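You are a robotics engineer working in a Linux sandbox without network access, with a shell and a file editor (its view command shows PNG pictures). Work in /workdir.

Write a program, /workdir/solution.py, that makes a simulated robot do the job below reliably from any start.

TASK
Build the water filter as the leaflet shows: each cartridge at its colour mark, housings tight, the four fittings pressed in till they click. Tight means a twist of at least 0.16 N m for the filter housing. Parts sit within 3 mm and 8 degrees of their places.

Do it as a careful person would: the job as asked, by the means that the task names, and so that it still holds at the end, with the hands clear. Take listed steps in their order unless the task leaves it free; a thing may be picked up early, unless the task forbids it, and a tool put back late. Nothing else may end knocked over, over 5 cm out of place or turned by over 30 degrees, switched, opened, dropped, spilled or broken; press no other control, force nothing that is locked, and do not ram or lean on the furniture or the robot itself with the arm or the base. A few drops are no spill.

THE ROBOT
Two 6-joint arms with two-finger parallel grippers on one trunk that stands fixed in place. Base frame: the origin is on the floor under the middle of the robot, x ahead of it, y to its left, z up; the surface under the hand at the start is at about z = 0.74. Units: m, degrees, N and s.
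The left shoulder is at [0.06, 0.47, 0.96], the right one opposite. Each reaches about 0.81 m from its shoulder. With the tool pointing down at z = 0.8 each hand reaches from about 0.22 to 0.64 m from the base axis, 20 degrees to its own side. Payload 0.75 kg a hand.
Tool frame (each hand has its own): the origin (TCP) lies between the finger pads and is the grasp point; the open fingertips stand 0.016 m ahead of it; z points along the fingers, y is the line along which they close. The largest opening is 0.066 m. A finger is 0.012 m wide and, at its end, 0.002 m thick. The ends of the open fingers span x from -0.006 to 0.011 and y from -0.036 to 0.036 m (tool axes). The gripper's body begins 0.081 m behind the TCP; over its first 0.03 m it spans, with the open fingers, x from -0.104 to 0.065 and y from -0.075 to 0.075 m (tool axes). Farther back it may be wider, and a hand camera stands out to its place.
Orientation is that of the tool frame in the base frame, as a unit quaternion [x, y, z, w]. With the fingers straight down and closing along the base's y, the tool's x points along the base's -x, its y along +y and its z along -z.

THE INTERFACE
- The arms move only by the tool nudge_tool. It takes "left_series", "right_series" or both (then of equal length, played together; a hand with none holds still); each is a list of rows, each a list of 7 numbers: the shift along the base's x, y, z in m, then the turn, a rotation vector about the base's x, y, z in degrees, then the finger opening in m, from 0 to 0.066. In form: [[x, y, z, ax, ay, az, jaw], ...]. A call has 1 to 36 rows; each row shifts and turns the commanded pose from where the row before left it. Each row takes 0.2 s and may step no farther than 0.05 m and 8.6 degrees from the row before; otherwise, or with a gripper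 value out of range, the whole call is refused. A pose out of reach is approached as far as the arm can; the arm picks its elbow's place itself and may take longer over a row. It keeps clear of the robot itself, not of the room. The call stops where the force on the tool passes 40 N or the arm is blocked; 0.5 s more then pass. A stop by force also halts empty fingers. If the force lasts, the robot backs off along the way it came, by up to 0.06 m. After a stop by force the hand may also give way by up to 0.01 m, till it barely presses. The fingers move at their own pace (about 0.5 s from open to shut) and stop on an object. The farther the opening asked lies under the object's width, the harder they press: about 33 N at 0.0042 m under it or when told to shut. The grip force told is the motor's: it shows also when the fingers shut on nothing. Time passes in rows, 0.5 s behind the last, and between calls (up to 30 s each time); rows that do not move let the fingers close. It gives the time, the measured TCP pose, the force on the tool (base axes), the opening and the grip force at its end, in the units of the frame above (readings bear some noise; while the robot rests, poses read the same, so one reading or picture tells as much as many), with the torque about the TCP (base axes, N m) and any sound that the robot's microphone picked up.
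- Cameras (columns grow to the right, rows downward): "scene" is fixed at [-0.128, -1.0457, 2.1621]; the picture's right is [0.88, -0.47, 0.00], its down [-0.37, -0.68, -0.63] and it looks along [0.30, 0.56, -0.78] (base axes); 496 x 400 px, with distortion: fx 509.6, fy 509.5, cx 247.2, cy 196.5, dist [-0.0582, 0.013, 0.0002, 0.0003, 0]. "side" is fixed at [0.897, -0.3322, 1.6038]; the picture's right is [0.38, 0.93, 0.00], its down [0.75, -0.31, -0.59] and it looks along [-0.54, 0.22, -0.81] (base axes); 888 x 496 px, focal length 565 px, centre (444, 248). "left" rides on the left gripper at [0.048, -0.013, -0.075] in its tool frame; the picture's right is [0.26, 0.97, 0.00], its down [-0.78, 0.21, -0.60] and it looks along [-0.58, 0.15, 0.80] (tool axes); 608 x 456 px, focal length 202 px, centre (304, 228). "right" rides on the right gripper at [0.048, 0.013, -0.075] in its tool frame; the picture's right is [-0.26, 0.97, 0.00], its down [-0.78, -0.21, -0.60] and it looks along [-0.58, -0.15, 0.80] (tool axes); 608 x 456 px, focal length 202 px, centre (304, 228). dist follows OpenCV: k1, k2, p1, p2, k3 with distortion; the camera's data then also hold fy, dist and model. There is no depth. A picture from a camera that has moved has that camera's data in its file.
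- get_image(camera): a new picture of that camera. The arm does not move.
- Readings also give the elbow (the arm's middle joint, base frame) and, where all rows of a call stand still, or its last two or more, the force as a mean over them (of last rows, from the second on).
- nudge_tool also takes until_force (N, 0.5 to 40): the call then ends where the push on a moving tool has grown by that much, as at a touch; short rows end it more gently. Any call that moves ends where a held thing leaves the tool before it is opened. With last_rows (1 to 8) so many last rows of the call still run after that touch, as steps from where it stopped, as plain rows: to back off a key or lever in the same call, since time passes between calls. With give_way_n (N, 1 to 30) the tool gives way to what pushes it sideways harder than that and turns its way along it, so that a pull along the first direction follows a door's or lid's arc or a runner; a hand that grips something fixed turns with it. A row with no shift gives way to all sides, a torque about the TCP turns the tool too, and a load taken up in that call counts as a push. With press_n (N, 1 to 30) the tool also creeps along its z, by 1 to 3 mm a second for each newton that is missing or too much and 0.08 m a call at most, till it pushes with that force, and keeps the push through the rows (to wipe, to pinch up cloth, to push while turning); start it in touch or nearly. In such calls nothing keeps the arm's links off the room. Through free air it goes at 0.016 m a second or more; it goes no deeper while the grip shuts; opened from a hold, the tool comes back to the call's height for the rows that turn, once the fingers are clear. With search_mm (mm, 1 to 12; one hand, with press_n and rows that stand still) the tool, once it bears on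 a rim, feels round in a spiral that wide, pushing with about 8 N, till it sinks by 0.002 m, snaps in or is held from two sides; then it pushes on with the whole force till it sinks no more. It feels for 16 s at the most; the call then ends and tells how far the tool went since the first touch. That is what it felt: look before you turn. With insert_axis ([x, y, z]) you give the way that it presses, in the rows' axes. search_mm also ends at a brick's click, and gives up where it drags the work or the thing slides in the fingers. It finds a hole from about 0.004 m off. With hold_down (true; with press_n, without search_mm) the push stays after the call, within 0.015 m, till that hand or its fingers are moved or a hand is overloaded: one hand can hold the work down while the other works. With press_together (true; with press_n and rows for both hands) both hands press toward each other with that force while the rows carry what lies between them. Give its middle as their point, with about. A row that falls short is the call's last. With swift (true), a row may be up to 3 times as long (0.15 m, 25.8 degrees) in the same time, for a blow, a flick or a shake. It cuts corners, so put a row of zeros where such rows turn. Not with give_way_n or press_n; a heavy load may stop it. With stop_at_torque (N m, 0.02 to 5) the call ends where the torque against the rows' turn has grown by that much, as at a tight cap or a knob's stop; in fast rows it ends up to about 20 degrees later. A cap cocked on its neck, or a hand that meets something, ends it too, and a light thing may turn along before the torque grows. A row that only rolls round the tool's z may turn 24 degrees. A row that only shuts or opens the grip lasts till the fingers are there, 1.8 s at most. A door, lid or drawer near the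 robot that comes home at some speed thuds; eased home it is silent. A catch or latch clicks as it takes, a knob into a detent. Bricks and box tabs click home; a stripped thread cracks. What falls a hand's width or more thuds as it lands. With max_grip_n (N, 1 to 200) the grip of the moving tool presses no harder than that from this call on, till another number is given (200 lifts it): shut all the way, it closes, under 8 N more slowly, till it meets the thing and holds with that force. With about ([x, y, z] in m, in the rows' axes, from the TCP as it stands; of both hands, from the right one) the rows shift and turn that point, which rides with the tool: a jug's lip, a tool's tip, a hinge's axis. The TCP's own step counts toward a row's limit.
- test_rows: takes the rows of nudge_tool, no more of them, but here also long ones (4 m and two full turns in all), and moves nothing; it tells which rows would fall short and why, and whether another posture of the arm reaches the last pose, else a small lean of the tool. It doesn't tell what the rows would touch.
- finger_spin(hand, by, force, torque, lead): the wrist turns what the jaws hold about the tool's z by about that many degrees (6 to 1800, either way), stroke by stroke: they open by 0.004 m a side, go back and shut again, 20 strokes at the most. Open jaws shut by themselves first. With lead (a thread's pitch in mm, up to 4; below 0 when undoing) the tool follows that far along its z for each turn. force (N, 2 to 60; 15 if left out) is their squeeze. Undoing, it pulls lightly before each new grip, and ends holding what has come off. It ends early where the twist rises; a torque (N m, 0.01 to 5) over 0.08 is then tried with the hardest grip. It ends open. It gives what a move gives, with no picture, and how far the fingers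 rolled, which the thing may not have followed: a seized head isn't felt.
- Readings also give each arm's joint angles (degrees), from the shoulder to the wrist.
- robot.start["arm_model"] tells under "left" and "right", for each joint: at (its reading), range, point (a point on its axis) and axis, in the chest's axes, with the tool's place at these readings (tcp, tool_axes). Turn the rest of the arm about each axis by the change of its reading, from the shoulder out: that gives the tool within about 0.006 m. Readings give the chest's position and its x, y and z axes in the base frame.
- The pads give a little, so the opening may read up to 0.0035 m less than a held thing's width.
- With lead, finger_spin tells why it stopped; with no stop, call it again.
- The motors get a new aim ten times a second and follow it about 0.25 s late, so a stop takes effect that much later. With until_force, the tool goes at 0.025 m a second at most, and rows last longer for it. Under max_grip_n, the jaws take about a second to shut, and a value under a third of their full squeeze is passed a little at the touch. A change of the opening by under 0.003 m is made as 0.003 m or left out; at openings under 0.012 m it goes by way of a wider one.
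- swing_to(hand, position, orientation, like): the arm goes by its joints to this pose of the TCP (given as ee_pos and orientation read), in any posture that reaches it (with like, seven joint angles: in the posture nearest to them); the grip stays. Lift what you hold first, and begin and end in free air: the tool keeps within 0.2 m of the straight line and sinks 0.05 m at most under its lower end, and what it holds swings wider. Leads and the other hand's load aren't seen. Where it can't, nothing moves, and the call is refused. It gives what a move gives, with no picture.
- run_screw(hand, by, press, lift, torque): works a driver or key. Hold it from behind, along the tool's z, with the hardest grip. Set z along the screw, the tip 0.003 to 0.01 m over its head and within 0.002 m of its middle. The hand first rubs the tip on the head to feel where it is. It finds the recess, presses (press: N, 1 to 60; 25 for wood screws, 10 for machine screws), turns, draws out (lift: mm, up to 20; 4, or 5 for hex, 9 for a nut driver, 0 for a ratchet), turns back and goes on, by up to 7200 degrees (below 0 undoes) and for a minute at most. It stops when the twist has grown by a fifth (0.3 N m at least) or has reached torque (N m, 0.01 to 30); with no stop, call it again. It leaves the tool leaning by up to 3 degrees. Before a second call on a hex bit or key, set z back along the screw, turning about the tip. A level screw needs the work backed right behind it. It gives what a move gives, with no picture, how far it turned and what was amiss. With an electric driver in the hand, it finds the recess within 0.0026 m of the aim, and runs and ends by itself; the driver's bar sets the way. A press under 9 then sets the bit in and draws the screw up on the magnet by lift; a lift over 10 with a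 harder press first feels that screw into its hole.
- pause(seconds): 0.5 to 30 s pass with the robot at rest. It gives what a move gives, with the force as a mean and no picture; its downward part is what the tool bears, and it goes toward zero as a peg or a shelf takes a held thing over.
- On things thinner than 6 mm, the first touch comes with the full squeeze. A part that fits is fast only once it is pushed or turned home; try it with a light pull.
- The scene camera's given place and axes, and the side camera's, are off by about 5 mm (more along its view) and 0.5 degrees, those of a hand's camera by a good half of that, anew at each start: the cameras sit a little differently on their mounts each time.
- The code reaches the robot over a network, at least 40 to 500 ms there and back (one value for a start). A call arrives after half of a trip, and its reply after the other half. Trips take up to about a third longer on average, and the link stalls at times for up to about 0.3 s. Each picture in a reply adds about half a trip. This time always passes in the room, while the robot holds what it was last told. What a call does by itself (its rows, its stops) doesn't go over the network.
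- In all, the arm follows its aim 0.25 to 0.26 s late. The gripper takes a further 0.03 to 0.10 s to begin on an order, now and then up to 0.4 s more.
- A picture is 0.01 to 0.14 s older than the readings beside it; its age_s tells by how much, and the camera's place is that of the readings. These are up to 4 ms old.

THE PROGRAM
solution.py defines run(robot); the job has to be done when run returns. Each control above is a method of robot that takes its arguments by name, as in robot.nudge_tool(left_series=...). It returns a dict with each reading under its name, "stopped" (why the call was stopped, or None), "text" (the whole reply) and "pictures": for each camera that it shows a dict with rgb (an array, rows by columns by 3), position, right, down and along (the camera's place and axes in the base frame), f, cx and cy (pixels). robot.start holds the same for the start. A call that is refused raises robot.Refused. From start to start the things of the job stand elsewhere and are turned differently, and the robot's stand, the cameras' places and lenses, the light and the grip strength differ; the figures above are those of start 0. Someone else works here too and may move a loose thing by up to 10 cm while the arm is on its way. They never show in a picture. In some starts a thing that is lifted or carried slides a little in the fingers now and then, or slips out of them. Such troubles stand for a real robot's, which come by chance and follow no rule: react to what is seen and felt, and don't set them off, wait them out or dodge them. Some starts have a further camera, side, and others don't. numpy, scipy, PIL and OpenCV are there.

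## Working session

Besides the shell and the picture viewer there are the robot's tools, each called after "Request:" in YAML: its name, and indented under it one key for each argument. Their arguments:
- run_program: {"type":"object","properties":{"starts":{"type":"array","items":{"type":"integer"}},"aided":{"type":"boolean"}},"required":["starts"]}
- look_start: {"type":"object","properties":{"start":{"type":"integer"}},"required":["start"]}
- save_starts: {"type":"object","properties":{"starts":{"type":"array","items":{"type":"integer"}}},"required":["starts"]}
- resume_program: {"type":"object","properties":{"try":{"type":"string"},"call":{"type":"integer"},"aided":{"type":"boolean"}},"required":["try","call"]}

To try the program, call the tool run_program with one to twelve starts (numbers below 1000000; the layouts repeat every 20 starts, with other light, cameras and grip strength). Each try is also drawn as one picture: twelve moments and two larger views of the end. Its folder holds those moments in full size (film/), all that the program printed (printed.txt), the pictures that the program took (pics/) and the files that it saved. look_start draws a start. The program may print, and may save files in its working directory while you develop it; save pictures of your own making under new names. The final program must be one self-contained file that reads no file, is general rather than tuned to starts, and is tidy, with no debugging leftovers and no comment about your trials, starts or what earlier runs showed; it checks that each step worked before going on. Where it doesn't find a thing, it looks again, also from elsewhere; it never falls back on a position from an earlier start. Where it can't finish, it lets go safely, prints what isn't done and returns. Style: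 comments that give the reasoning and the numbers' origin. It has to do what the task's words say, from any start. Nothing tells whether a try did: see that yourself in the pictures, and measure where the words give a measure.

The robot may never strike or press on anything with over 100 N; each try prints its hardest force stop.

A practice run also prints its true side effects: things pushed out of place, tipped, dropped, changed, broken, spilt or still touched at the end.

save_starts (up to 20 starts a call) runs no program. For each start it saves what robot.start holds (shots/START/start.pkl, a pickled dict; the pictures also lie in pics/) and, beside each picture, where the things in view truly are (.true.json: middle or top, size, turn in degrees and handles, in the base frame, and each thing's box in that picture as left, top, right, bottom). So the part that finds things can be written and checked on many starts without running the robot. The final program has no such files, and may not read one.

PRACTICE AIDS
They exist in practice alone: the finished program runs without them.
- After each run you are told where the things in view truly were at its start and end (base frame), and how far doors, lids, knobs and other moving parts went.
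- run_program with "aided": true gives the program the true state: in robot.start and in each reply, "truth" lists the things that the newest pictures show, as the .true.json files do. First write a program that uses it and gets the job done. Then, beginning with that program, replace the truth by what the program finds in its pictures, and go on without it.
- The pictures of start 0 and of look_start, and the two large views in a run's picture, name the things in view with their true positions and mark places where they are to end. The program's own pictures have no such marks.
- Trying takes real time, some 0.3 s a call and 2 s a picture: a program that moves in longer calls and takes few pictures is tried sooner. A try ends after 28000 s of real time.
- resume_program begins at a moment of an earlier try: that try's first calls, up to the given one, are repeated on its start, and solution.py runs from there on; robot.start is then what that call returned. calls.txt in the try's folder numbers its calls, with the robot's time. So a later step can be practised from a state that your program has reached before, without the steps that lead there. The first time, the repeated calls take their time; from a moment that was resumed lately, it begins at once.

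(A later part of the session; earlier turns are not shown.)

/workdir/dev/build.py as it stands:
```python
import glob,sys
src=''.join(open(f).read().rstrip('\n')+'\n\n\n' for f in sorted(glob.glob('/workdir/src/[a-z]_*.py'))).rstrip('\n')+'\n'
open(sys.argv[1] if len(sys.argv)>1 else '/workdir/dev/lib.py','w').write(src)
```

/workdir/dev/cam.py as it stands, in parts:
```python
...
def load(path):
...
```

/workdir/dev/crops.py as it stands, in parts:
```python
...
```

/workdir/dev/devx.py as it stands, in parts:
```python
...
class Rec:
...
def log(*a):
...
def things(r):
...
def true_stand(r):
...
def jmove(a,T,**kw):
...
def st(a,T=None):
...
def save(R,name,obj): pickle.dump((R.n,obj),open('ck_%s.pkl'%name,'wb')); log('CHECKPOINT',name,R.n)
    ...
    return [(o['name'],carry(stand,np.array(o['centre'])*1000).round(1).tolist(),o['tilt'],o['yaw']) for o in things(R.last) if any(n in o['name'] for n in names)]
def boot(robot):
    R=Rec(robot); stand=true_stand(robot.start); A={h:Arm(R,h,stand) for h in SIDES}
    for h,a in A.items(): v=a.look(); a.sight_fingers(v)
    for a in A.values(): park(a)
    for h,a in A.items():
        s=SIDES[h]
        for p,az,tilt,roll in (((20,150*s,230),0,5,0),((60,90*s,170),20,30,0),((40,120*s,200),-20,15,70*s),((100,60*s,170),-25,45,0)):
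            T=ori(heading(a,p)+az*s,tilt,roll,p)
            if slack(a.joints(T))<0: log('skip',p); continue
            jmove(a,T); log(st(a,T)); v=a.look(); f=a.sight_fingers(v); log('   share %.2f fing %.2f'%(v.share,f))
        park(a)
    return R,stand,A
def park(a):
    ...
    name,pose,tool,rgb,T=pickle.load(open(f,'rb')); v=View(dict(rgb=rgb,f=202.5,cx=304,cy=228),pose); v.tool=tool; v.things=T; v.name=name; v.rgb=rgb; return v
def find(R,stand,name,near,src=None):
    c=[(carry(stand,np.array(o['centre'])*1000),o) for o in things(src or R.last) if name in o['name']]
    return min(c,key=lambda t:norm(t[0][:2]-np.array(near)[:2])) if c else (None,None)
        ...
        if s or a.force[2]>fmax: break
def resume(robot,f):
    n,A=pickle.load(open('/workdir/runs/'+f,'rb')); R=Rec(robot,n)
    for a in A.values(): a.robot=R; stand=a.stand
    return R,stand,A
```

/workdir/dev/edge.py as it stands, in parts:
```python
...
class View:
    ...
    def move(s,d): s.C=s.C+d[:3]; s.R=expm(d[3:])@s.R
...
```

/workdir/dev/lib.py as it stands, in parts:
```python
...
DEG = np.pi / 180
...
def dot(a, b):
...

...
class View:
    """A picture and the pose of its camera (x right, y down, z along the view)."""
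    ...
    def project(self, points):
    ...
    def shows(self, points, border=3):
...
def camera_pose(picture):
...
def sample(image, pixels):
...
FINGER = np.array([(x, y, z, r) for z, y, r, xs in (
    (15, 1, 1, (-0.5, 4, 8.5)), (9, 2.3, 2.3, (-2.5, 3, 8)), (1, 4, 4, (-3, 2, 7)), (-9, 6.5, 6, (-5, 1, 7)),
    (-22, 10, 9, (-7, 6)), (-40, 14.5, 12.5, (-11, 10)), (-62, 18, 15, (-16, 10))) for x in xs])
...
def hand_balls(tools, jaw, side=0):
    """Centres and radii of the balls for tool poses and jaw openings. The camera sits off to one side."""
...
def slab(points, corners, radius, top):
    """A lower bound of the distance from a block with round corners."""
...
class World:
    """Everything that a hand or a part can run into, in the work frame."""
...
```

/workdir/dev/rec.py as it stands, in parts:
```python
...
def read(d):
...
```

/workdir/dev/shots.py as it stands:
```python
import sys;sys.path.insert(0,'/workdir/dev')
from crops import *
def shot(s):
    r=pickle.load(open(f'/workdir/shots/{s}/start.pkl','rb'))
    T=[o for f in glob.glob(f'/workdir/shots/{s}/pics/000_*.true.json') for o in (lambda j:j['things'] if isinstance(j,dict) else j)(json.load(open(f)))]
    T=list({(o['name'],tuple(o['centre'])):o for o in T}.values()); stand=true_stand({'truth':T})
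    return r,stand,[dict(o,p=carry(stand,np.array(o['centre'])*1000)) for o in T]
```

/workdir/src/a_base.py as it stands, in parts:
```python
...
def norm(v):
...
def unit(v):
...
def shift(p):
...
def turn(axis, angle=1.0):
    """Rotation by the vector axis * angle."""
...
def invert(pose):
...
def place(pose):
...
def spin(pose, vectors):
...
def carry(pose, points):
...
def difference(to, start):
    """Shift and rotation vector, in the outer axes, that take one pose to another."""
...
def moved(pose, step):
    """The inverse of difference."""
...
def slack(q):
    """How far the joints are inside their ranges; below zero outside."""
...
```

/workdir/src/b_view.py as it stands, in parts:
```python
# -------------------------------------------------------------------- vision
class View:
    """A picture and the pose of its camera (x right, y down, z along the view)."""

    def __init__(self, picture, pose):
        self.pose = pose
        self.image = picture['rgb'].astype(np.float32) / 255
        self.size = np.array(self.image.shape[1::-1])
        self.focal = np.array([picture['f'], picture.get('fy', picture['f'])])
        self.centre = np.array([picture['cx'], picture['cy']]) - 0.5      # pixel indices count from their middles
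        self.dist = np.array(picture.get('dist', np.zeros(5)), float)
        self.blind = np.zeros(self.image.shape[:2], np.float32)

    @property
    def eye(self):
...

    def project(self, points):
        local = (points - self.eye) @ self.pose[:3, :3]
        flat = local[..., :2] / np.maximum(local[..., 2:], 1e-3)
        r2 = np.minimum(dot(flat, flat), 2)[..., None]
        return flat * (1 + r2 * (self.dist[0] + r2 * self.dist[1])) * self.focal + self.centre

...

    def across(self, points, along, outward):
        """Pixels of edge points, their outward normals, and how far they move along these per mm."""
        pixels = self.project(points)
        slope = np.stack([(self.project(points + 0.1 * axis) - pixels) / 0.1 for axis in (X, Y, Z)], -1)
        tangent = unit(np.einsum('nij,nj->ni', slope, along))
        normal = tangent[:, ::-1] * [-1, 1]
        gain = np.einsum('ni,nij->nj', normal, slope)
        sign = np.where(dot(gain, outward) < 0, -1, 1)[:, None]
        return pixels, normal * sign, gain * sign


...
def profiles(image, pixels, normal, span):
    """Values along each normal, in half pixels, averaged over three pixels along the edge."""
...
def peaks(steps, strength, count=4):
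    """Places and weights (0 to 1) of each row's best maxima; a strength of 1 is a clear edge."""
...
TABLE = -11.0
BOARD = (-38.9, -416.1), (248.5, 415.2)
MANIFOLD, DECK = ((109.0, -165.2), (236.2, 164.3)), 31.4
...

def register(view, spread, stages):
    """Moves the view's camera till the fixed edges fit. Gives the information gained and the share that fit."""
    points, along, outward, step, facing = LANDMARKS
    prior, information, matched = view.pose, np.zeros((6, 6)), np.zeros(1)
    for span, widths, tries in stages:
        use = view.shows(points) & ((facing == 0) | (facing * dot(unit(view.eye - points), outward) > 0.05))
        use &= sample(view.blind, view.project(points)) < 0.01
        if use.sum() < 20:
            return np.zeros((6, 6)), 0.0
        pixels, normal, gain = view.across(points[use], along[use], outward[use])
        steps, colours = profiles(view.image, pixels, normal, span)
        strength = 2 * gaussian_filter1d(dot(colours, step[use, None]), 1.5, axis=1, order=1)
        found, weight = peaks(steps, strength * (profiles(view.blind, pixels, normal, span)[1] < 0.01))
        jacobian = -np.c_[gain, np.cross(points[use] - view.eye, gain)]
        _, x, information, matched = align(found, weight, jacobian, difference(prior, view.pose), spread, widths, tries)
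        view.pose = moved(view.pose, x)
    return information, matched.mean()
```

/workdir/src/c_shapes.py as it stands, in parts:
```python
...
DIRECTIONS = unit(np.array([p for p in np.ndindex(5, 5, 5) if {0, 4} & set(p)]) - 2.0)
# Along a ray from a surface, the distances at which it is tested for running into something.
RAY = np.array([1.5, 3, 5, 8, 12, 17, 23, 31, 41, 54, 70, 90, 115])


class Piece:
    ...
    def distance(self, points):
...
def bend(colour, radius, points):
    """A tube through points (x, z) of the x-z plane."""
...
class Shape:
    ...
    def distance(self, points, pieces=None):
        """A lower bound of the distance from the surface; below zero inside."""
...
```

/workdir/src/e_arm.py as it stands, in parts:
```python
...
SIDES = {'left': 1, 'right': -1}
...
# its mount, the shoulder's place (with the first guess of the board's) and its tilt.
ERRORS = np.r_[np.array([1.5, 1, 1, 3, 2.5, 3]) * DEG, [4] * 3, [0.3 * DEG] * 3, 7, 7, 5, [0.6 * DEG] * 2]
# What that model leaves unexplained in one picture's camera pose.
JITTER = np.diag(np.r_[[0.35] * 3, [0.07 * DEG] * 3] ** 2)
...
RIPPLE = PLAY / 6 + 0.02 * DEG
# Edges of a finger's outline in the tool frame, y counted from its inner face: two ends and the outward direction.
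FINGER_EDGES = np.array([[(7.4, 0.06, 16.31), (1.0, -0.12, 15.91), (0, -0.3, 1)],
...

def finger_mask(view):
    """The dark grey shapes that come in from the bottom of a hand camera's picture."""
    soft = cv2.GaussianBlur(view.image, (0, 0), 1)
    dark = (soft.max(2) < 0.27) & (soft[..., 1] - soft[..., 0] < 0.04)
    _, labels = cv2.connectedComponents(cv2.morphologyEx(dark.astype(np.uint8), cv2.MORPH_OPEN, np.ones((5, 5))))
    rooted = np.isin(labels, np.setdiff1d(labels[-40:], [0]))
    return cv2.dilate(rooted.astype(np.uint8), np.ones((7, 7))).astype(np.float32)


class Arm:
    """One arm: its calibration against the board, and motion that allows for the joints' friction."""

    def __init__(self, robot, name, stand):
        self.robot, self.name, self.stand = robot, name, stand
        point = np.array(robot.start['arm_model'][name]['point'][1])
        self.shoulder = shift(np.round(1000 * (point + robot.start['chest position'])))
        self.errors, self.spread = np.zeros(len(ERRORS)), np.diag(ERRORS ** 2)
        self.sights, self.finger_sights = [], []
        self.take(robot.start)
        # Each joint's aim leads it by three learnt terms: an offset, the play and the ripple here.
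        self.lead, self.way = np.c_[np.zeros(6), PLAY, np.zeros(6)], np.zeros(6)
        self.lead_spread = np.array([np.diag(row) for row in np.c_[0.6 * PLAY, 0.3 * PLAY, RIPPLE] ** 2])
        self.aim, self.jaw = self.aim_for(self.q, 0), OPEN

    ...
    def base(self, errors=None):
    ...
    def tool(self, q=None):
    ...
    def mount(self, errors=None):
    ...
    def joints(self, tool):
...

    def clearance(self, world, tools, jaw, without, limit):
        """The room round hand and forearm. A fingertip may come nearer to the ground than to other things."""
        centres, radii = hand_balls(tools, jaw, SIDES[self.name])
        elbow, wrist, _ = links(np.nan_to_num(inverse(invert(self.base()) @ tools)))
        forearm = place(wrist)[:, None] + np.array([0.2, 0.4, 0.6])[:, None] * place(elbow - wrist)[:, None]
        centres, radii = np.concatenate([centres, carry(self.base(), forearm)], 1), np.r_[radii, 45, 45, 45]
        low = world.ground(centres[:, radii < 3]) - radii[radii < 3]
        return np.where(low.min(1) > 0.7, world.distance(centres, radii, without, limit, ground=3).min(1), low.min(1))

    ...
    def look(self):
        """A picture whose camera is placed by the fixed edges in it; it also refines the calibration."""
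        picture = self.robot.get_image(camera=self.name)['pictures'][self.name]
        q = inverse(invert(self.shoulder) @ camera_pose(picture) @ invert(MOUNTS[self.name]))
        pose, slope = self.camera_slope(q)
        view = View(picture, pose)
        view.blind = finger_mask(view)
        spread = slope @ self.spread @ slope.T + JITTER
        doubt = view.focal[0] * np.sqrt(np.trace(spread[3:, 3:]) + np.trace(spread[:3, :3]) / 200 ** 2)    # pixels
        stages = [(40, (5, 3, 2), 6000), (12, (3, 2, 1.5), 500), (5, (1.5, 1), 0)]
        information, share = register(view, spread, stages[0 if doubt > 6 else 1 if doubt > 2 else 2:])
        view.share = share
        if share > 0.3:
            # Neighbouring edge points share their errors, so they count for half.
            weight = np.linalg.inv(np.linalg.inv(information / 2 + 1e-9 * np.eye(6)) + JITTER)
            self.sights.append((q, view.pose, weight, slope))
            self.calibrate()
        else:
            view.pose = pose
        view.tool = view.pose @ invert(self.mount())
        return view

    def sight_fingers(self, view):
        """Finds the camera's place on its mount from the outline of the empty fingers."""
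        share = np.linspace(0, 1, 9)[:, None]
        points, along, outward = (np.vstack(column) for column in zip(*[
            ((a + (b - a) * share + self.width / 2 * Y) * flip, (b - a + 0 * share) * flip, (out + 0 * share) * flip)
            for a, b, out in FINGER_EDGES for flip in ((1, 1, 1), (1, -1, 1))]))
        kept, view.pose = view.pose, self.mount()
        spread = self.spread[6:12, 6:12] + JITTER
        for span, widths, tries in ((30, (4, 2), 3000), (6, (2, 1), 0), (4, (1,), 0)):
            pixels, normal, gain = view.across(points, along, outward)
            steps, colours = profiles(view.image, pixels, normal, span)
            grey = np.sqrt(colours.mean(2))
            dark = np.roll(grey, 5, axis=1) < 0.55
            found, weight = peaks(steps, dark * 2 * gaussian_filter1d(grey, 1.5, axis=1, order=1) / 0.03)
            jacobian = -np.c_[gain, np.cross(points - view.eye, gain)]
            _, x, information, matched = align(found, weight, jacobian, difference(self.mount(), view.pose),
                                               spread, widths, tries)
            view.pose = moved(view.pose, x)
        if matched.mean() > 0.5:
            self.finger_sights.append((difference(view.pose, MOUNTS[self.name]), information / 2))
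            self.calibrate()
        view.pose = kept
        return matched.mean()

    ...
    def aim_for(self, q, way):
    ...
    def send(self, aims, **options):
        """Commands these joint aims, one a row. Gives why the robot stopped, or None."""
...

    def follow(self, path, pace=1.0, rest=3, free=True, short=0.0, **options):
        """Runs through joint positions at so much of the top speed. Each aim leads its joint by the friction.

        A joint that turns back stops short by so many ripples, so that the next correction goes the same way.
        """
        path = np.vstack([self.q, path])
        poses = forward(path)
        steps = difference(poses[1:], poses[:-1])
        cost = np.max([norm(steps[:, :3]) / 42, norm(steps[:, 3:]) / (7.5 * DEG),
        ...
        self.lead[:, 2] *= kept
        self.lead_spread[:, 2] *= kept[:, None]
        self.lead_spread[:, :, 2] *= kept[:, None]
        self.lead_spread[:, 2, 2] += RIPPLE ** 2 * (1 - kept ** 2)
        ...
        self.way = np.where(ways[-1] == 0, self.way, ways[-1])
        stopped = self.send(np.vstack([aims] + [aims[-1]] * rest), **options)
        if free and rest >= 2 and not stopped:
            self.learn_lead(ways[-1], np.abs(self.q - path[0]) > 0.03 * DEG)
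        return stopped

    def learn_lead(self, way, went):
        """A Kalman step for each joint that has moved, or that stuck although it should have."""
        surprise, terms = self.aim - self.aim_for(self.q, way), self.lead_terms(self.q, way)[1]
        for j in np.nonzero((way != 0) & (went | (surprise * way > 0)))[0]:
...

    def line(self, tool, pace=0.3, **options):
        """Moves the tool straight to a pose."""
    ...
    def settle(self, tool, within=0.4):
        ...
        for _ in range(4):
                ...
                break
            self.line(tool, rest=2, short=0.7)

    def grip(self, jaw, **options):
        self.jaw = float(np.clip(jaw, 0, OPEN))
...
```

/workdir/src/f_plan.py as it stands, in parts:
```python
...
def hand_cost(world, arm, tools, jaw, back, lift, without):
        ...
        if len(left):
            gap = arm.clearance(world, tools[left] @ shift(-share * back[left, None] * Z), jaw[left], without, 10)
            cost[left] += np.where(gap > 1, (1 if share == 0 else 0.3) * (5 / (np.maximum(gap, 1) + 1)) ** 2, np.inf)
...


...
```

```bash
cd /workdir; cat > /tmp/fb.py <<'E'
import sys;sys.path.insert(0,'/workdir/dev')
from shots import *
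def find_board(views):
    """The pose of the robot's base in the work frame, to about 15 mm, and the share of the green that it explains."""
    cell=5
    grid=np.stack(np.meshgrid(np.arange(0,1000,cell),np.arange(-900,900,cell),[751],indexing='ij'),-1)[:,:,0].astype(float)
    green=0
    for view in views:
        r,g,b=np.moveaxis(sample(cv2.GaussianBlur(view.image,(0,0),1),view.project(grid)),-1,0)
        green=green+view.shows(grid)*((g>1.06*r+0.01)&(g>1.1*b+0.01))
    green=np.float32(green)
    patch=np.stack(np.meshgrid(np.arange(-140,350,cell),np.arange(-500,500,cell),[0],indexing='ij'),-1)[:,:,0].astype(float)
    best=[]
    for yaw in np.arange(-20,21,1)*DEG:
        local=spin(turn(Z,-yaw),patch)
        template=np.float32((slab(local,BOARD,0,1)<0)&(slab(local,MANIFOLD,24.5,1)>0))
        score=cv2.matchTemplate(green,cv2.GaussianBlur(template,(0,0),2),cv2.TM_CCORR)
        at=np.unravel_index(score.argmax(),score.shape)
        best.append((score.max()/max(green.sum(),1)-(yaw/DEG)**2*2e-4,yaw,grid[at]-patch[0,0]))
    share,yaw,origin=max(best,key=lambda b:b[0])
    return invert(shift(origin)@turn(Z,yaw)),share
rng={}
for s in list(range(20))+list(range(1020,1040)):
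    r,stand,T=shot(s); V=[View(p,camera_pose(p)) for c,p in r['pictures'].items() if c in('scene','side')]
    t=time.time();S,share=find_board(V); d=difference(invert(S),invert(stand)); print(s,len(V),d[:2],round(d[5]/DEG),'%.2f'%share,end=' | ')
    for o in T: rng.setdefault(o['name'],[]).append(o['p'])
print(time.time()-t)
for n,p in rng.items(): print(n,np.min(p,0),np.max(p,0))
E
python3 /tmp/fb.py
```

```text
0 2 [-6.  0.] 1 0.95 | 1 2 [-1.  5.] 1 0.95 | 2 2 [-6.  0.] 0 0.94 | 3 2 [4. 5.] 1 0.93 | 4 2 [-1.  0.] 1 0.96 | 5 2 [-6.  5.] 0 0.95 | 6 2 [ -6. -10.] 1 0.95 | 7 2 [-6.  5.] -1 0.95 | 8 2 [-1.  5.] 1 0.94 | 9 2 [-6. -5.] -1 0.93 | 10 2 [-1.  5.] 1 0.94 | 11 2 [-1.  5.] 1 0.94 | 12 2 [-11.  -5.] 1 0.94 | 13 2 [9. 0.] -1 0.94 | 14 2 [-1.  5.] 1 0.95 | 15 2 [-1.  0.] 1 0.94 | 16 2 [-1.  0.] -1 0.94 | 17 2 [-11.   5.] -1 0.96 | 18 2 [-1. -5.] 1 0.95 | 19 2 [ 4. 15.] -1 0.95 | 1020 2 [ 4. -5.] 1 0.95 | 1021 2 [-6.  0.] 0 0.96 | 1022 2 [-1. -5.] 1 0.94 | 1023 2 [4. 0.] 1 0.95 | 1024 2 [-6. -0.] 1 0.95 | 1025 2 [  4. -10.] 1 0.95 | 1026 2 [-6. -0.] 1 0.96 | 1027 2 [ -6. -10.] 1 0.96 | 1028 2 [ 4. -5.] 1 0.95 | 1029 2 [-6. -5.] 1 0.96 | 1030 2 [  4. -10.] 1 0.95 | 1031 2 [-1. -5.] 1 0.95 | 1032 2 [4. 0.] 1 0.95 | 1033 2 [-1.  5.] 0 0.95 | 1034 2 [-1.  0.] 0 0.95 | 1035 2 [-1. -5.] 1 0.95 | 1036 2 [-6. -0.] 1 0.94 | 1037 2 [-1. -5.] 1 0.94 | 1038 2 [-1. -5.] 1 0.95 | 1039 2 [9. 5.] -1 0.95 | 0.14125466346740723
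housing seal [  0. -88.  14.] [ 0. 88. 14.]
white sediment cartridge [ 55. 250.  42.] [149. 317.  42.]
blue end plug [-63. 115.   0.] [324. 355.  12.]
black carbon cartridge [-23. 358.   7.] [122. 482.  42.]
orange scale cartridge [-32. 132.  42.] [110. 242.  42.]
filter housing [ 105. -407.   17.] [306. 361.  49.]
chrome spout [ 190. -340.   71.] [ 190. -340.   71.]
black handwheel [ -53. -379.    4.] [243.  27.  10.]
inlet elbow [  -7. -378.    4.] [255.  91.   8.]
flow meter [ -38. -381.    7.] [312. -50.  18.]
```

```bash
cd /workdir; python3 - <<'E'
import re
def sub(f,*pairs):
    s=open(f).read()
    for a,b in pairs:
        assert a in s,(f,a); s=s.replace(a,b)
    open(f,'w').write(s)
sub('src/b_view.py',
("        self.blind = np.zeros(self.image.shape[:2], np.float32)\n","        self.fingers = np.zeros((0, 3)), np.zeros(0)                    # balls that stand in the view\n"),
("    def across(self, points,",'''    def sees(self, points, world=None, without=()):
        """Which points are in the picture and not behind the fingers or another thing."""
        centres, radii = self.fingers
        reach, rays = norm(points - self.eye), unit(points - self.eye)
        depth = np.minimum(rays @ (centres - self.eye).T, reach[..., None])
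        passing = dot(centres - self.eye, centres - self.eye) - depth * (2 * rays @ (centres - self.eye).T - depth)
        seen = self.shows(points) & (passing > (radii + 2) ** 2).all(-1)
        if world:
            steps = np.minimum(RAY[2:], reach[seen, None])[..., None]
            seen[seen] = world.distance(points[seen, None] - rays[seen, None] * steps, 0, without, 0.1).min(1) > -1
        return seen

    def across(self, points,'''),
("def register(view, spread, stages):","def register(view, world, spread, stages):"),
("        use = view.shows(points) & ((facing == 0) | (facing * dot(unit(view.eye - points), outward) > 0.05))\n        use &= sample(view.blind, view.project(points)) < 0.01\n",
 "        use = view.sees(points, world) & ((facing == 0) | (facing * dot(unit(view.eye - points), outward) > 0.05))\n"),
("peaks(steps, strength * (profiles(view.blind, pixels, normal, span)[1] < 0.01))","peaks(steps, strength)"),
("        view.pose = moved(view.pose, x)\n    return information, matched.mean()","        view.move(moved(view.pose, x))\n    return information, matched.mean()"),
("    def project(self, points):",'''    def move(self, pose):
        """Gives the camera another pose; the fingers go with it."""
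        self.fingers = carry(pose @ invert(self.pose), self.fingers[0]), self.fingers[1]
        self.pose = pose

    def project(self, points):'''),
("# -------------------------------------------------------------------- vision\n","# -------------------------------------------------------------------- vision\n# Along a ray from a surface, the distances at which it is tested for running into something.\nRAY = np.array([1.5, 3, 5, 8, 12, 17, 23, 31, 41, 54, 70, 90, 115])\n\n\n"))
sub('src/c_shapes.py',("# Along a ray from a surface, the distances at which it is tested for running into something.\nRAY = np.array([1.5, 3, 5, 8, 12, 17, 23, 31, 41, 54, 70, 90, 115])\n",""))
s=open('src/e_arm.py').read()
a=s.index('def finger_mask'); b=s.index('class Arm:'); open('src/e_arm.py','w').write(s[:a]+s[b:])
sub('src/e_arm.py',
("np.array([1.5, 1, 1, 3, 2.5, 3]) * DEG, [4] * 3, [0.3 * DEG] * 3, 7, 7, 5,","np.array([2, 1, 1, 3, 2.5, 3]) * DEG, [4] * 3, [0.3 * DEG] * 3, 12, 12, 5,"),
("    def __init__(self, robot, name, stand):\n        self.robot, self.name, self.stand = robot, name, stand","    def __init__(self, robot, name, world):\n        self.robot, self.name, self.world, self.stand = robot, name, world, world.stand"),
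("        view.blind = finger_mask(view)\n","        centres, radii = hand_balls(pose @ invert(self.mount()), self.width)\n        view.fingers = centres[:2 * len(FINGER)], radii[:2 * len(FINGER)]\n"),
("register(view, spread, stages[","register(view, self.world, spread, stages["),
("            view.pose = pose\n","            view.move(pose)\n"),
("def clearance(self, world, tools,","def clearance(self, tools,"),("low = world.ground","low = self.world.ground"),("0.7, world.distance","0.7, self.world.distance"),
("        stopped = self.send(np.vstack([aims] + [aims[-1]] * rest), **options)\n        if free and rest >= 2 and not stopped:\n            self.learn_lead(ways[-1], np.abs(self.q - path[0]) > 0.03 * DEG)",
 "        # A joint creeps on while its aim leads it, so the last row takes the lead away again.\n        relax = [self.aim_for(path[-1], 0)] if rest else []\n        stopped = self.send(np.vstack([aims] + [aims[-1]] * rest + relax), **options)\n        if free and rest >= 2 and not stopped:\n            self.learn_lead(aims[-1], ways[-1], np.abs(self.q - path[0]) > 0.03 * DEG)"),
("def learn_lead(self, way, went):","def learn_lead(self, aim, way, went):"),("surprise, terms = self.aim - self.aim_for","surprise, terms = aim - self.aim_for"),
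("pace=1.0, rest=3,","pace=1.0, rest=4,"),("self.line(tool, rest=2, short=0.7)","self.line(tool, rest=3, short=0.7)"),
("    def grip(self, jaw",'''    def bend(self, force, point, twist=(0, 0, 0)):
        """How far the aims must lead the joints for the hand to push with this force (N) at this point."""
        slope = difference(self.tool(self.q + 1e-5 * np.eye(6)), self.tool()) / 1e-5
        moment = np.cross(point - place(self.tool()), force) / 1000 + twist
        return (slope[:, :3] @ force / 1000 + slope[:, 3:] @ moment) / STIFFNESS

    def grip(self, jaw'''),
("# Edges of a finger's","# Torque per lag of each joint, from the force readings when pressing on the board (N m per degree).\nSTIFFNESS = np.array([0.75, 4.6, 4.0, 0.18, 1.15, 0.18]) / DEG\n# Edges of a finger's"))
sub('src/f_plan.py',("arm.clearance(world, ","arm.clearance("))
fb=open('/tmp/fb.py').read()
open('src/g_sight.py','w').write('''# ------------------------------------------------------------- finding things
def find_board(views):
    """The robot's base in the work frame, to about 15 mm, and the share of all green that the board explains."""
    def level(x, y, z):
        return np.stack(np.broadcast_arrays(np.arange(*x, 5.0)[:, None], np.arange(*y, 5.0), z), -1)

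    table, patch, green = level((0, 1000), (-900, 900), 740 - TABLE), level((-140, 350), (-500, 500), 0), 0
    for view in views:
        r, g, b = np.moveaxis(sample(cv2.GaussianBlur(view.image, (0, 0), 1), view.project(table)), -1, 0)
        green = green + np.float32(view.shows(table) & (g > 1.06 * r + 0.01) & (g > 1.1 * b + 0.01))
    fits = []
    for yaw in range(-20, 21):
        local = spin(turn(Z, -yaw * DEG), patch)
        bare = np.float32((slab(local, BOARD, 0, 1) < 0) & (slab(local, MANIFOLD, 24.5, 1) > 0))
        score = cv2.matchTemplate(green, cv2.GaussianBlur(bare, (0, 0), 2), cv2.TM_CCORR)
        origin = table[np.unravel_index(score.argmax(), score.shape)] - patch[0, 0]
        fits.append((invert(shift(origin) @ turn(Z, yaw * DEG)), score.max() / max(green.sum(), 1) - 2e-4 * yaw ** 2))
    return max(fits, key=lambda fit: fit[1])
''')
open('src/i_job.py','w').write('''# ------------------------------------------------------------------- the job
PARK = np.array([0, -30, 115, 0, 80, 0]) * DEG
# The left hand's poses for the first look round (the right hand's are mirrored): place, then in degrees the
# heading away from the arm's own, the lean from upright, and the roll. They vary so as to calibrate the arm.
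SURVEY = [((20, 150, 230), 0, 5, 0), ((60, 90, 190), 20, 30, 0), ((40, 120, 210), -20, 15, 70), ((110, 60, 190), -25, 45, 0),
          ((210, 230, 220), 0, 25, -50), ((200, 360, 220), 10, 20, 20), ((30, 420, 200), 20, 10, -30), ((-10, 290, 200), 0, 10, 0)]


def hand_pose(arm, at, heading, lean, roll):
    towards = np.array(at) - place(arm.base())
    heading = np.arctan2(towards[1], towards[0]) + heading * DEG
    return shift(at) @ turn(Z, heading) @ turn(Y, np.pi - lean * DEG) @ turn(Z, roll * DEG)
''')
s=open('dev/devx.py').read()
a=s.index('def boot'); b=s.index('def find(')
s=s[:a]+'''def park(a): a.follow(np.linspace(a.q,PARK,30)[1:])
def truths(R,stand): return [dict(o,p=carry(stand,np.array(o['centre'])*1000)) for o in things(R.last)] if 'truth' in R.last else []
def keep(R,v,name,stand):
    pickle.dump((name,v.pose,v.tool,(v.image*255+.5).astype(np.uint8),truths(R,stand),v.fingers),open('v_%03d_%s.pkl'%(R.n,name),'wb'))
def loadview(f):
    name,pose,tool,rgb,T,*more=pickle.load(open(f,'rb')); v=View(dict(rgb=rgb,f=202.5,cx=304,cy=228),pose); v.tool=tool; v.things=T; v.name=name; v.rgb=rgb
    c,r=hand_balls(tool,66); v.fingers=more[0] if more else (c[:2*len(FINGER)],r[:2*len(FINGER)])
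    return v
def boot(robot):
    R=Rec(robot); stand,share=find_board([View(p,camera_pose(p)) for c,p in robot.start['pictures'].items() if c in ('scene','side')])
    W=World(stand); A={h:Arm(R,h,W) for h in SIDES}; ts=true_stand(robot.start); V=[]
    for h,a in A.items(): v=a.look(); f=a.sight_fingers(v); log(h,'share %.2f fing %.2f'%(v.share,f)); park(a)
    for h,a in A.items():
        s=SIDES[h]
        for p,az,tilt,roll in SURVEY:
            for back in range(0,200,20):
                T=shift(-back*unit((np.array(p)*[1,s,1]-place(a.base()))*[1,1,0]))@hand_pose(a,np.array(p)*[1,s,1],az*s,tilt,roll*s)
                if slack(a.joints(T))>0: break
            else: log('skip',p); continue
            jmove(a,T); v=a.look(); f=a.sight_fingers(v); log(st(a,T),back,'share %.2f fing %.2f'%(v.share,f)); keep(R,v,'survey'+h[0],ts); V.append(v)
        park(a)
    return R,ts,W,A,V
'''+s[b:]
s=s[:s.index('def resume')]+'''def resume(robot,f):
    n,(W,A,*more)=pickle.load(open('/workdir/runs/'+f,'rb')); R=Rec(robot,n)
    for a in A.values(): a.robot=R
    return (R,W,A,*more)
'''
open('dev/devx.py','w').write(s)
E
cat > dev/sub.py <<'E'
def sub(f,*pairs):
    f=f if f.startswith('/') else '/workdir/'+f
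    s=open(f).read()
    for a,b in pairs:
        assert a in s,(f,a); s=s.replace(a,b)
    open(f,'w').write(s)
def cut(f,a,b,new):
    f='/workdir/'+f; s=open(f).read(); i=s.index(a); j=s.index(b,i) if b else len(s); open(f,'w').write(s[:i]+new+s[j:])
E
python3 dev/build.py; cat > solution.py <<'E'
import sys; sys.path.insert(0,'/workdir/dev')
from devx import *
def run(robot):
    R,ts,W,A,V=boot(robot)
    save(R,'cal',(W,A,ts))
E
cd dev; python3 - <<'E'
from devx import *
v=loadview('../runs/009_start0/v_069_plug0.pkl'); W=World(shift((-321,90,-751))); print(register(v,W,JITTER*4,[(5,(1.5,1),0)])[1])
E
```

```text
0.5461613304429129
```

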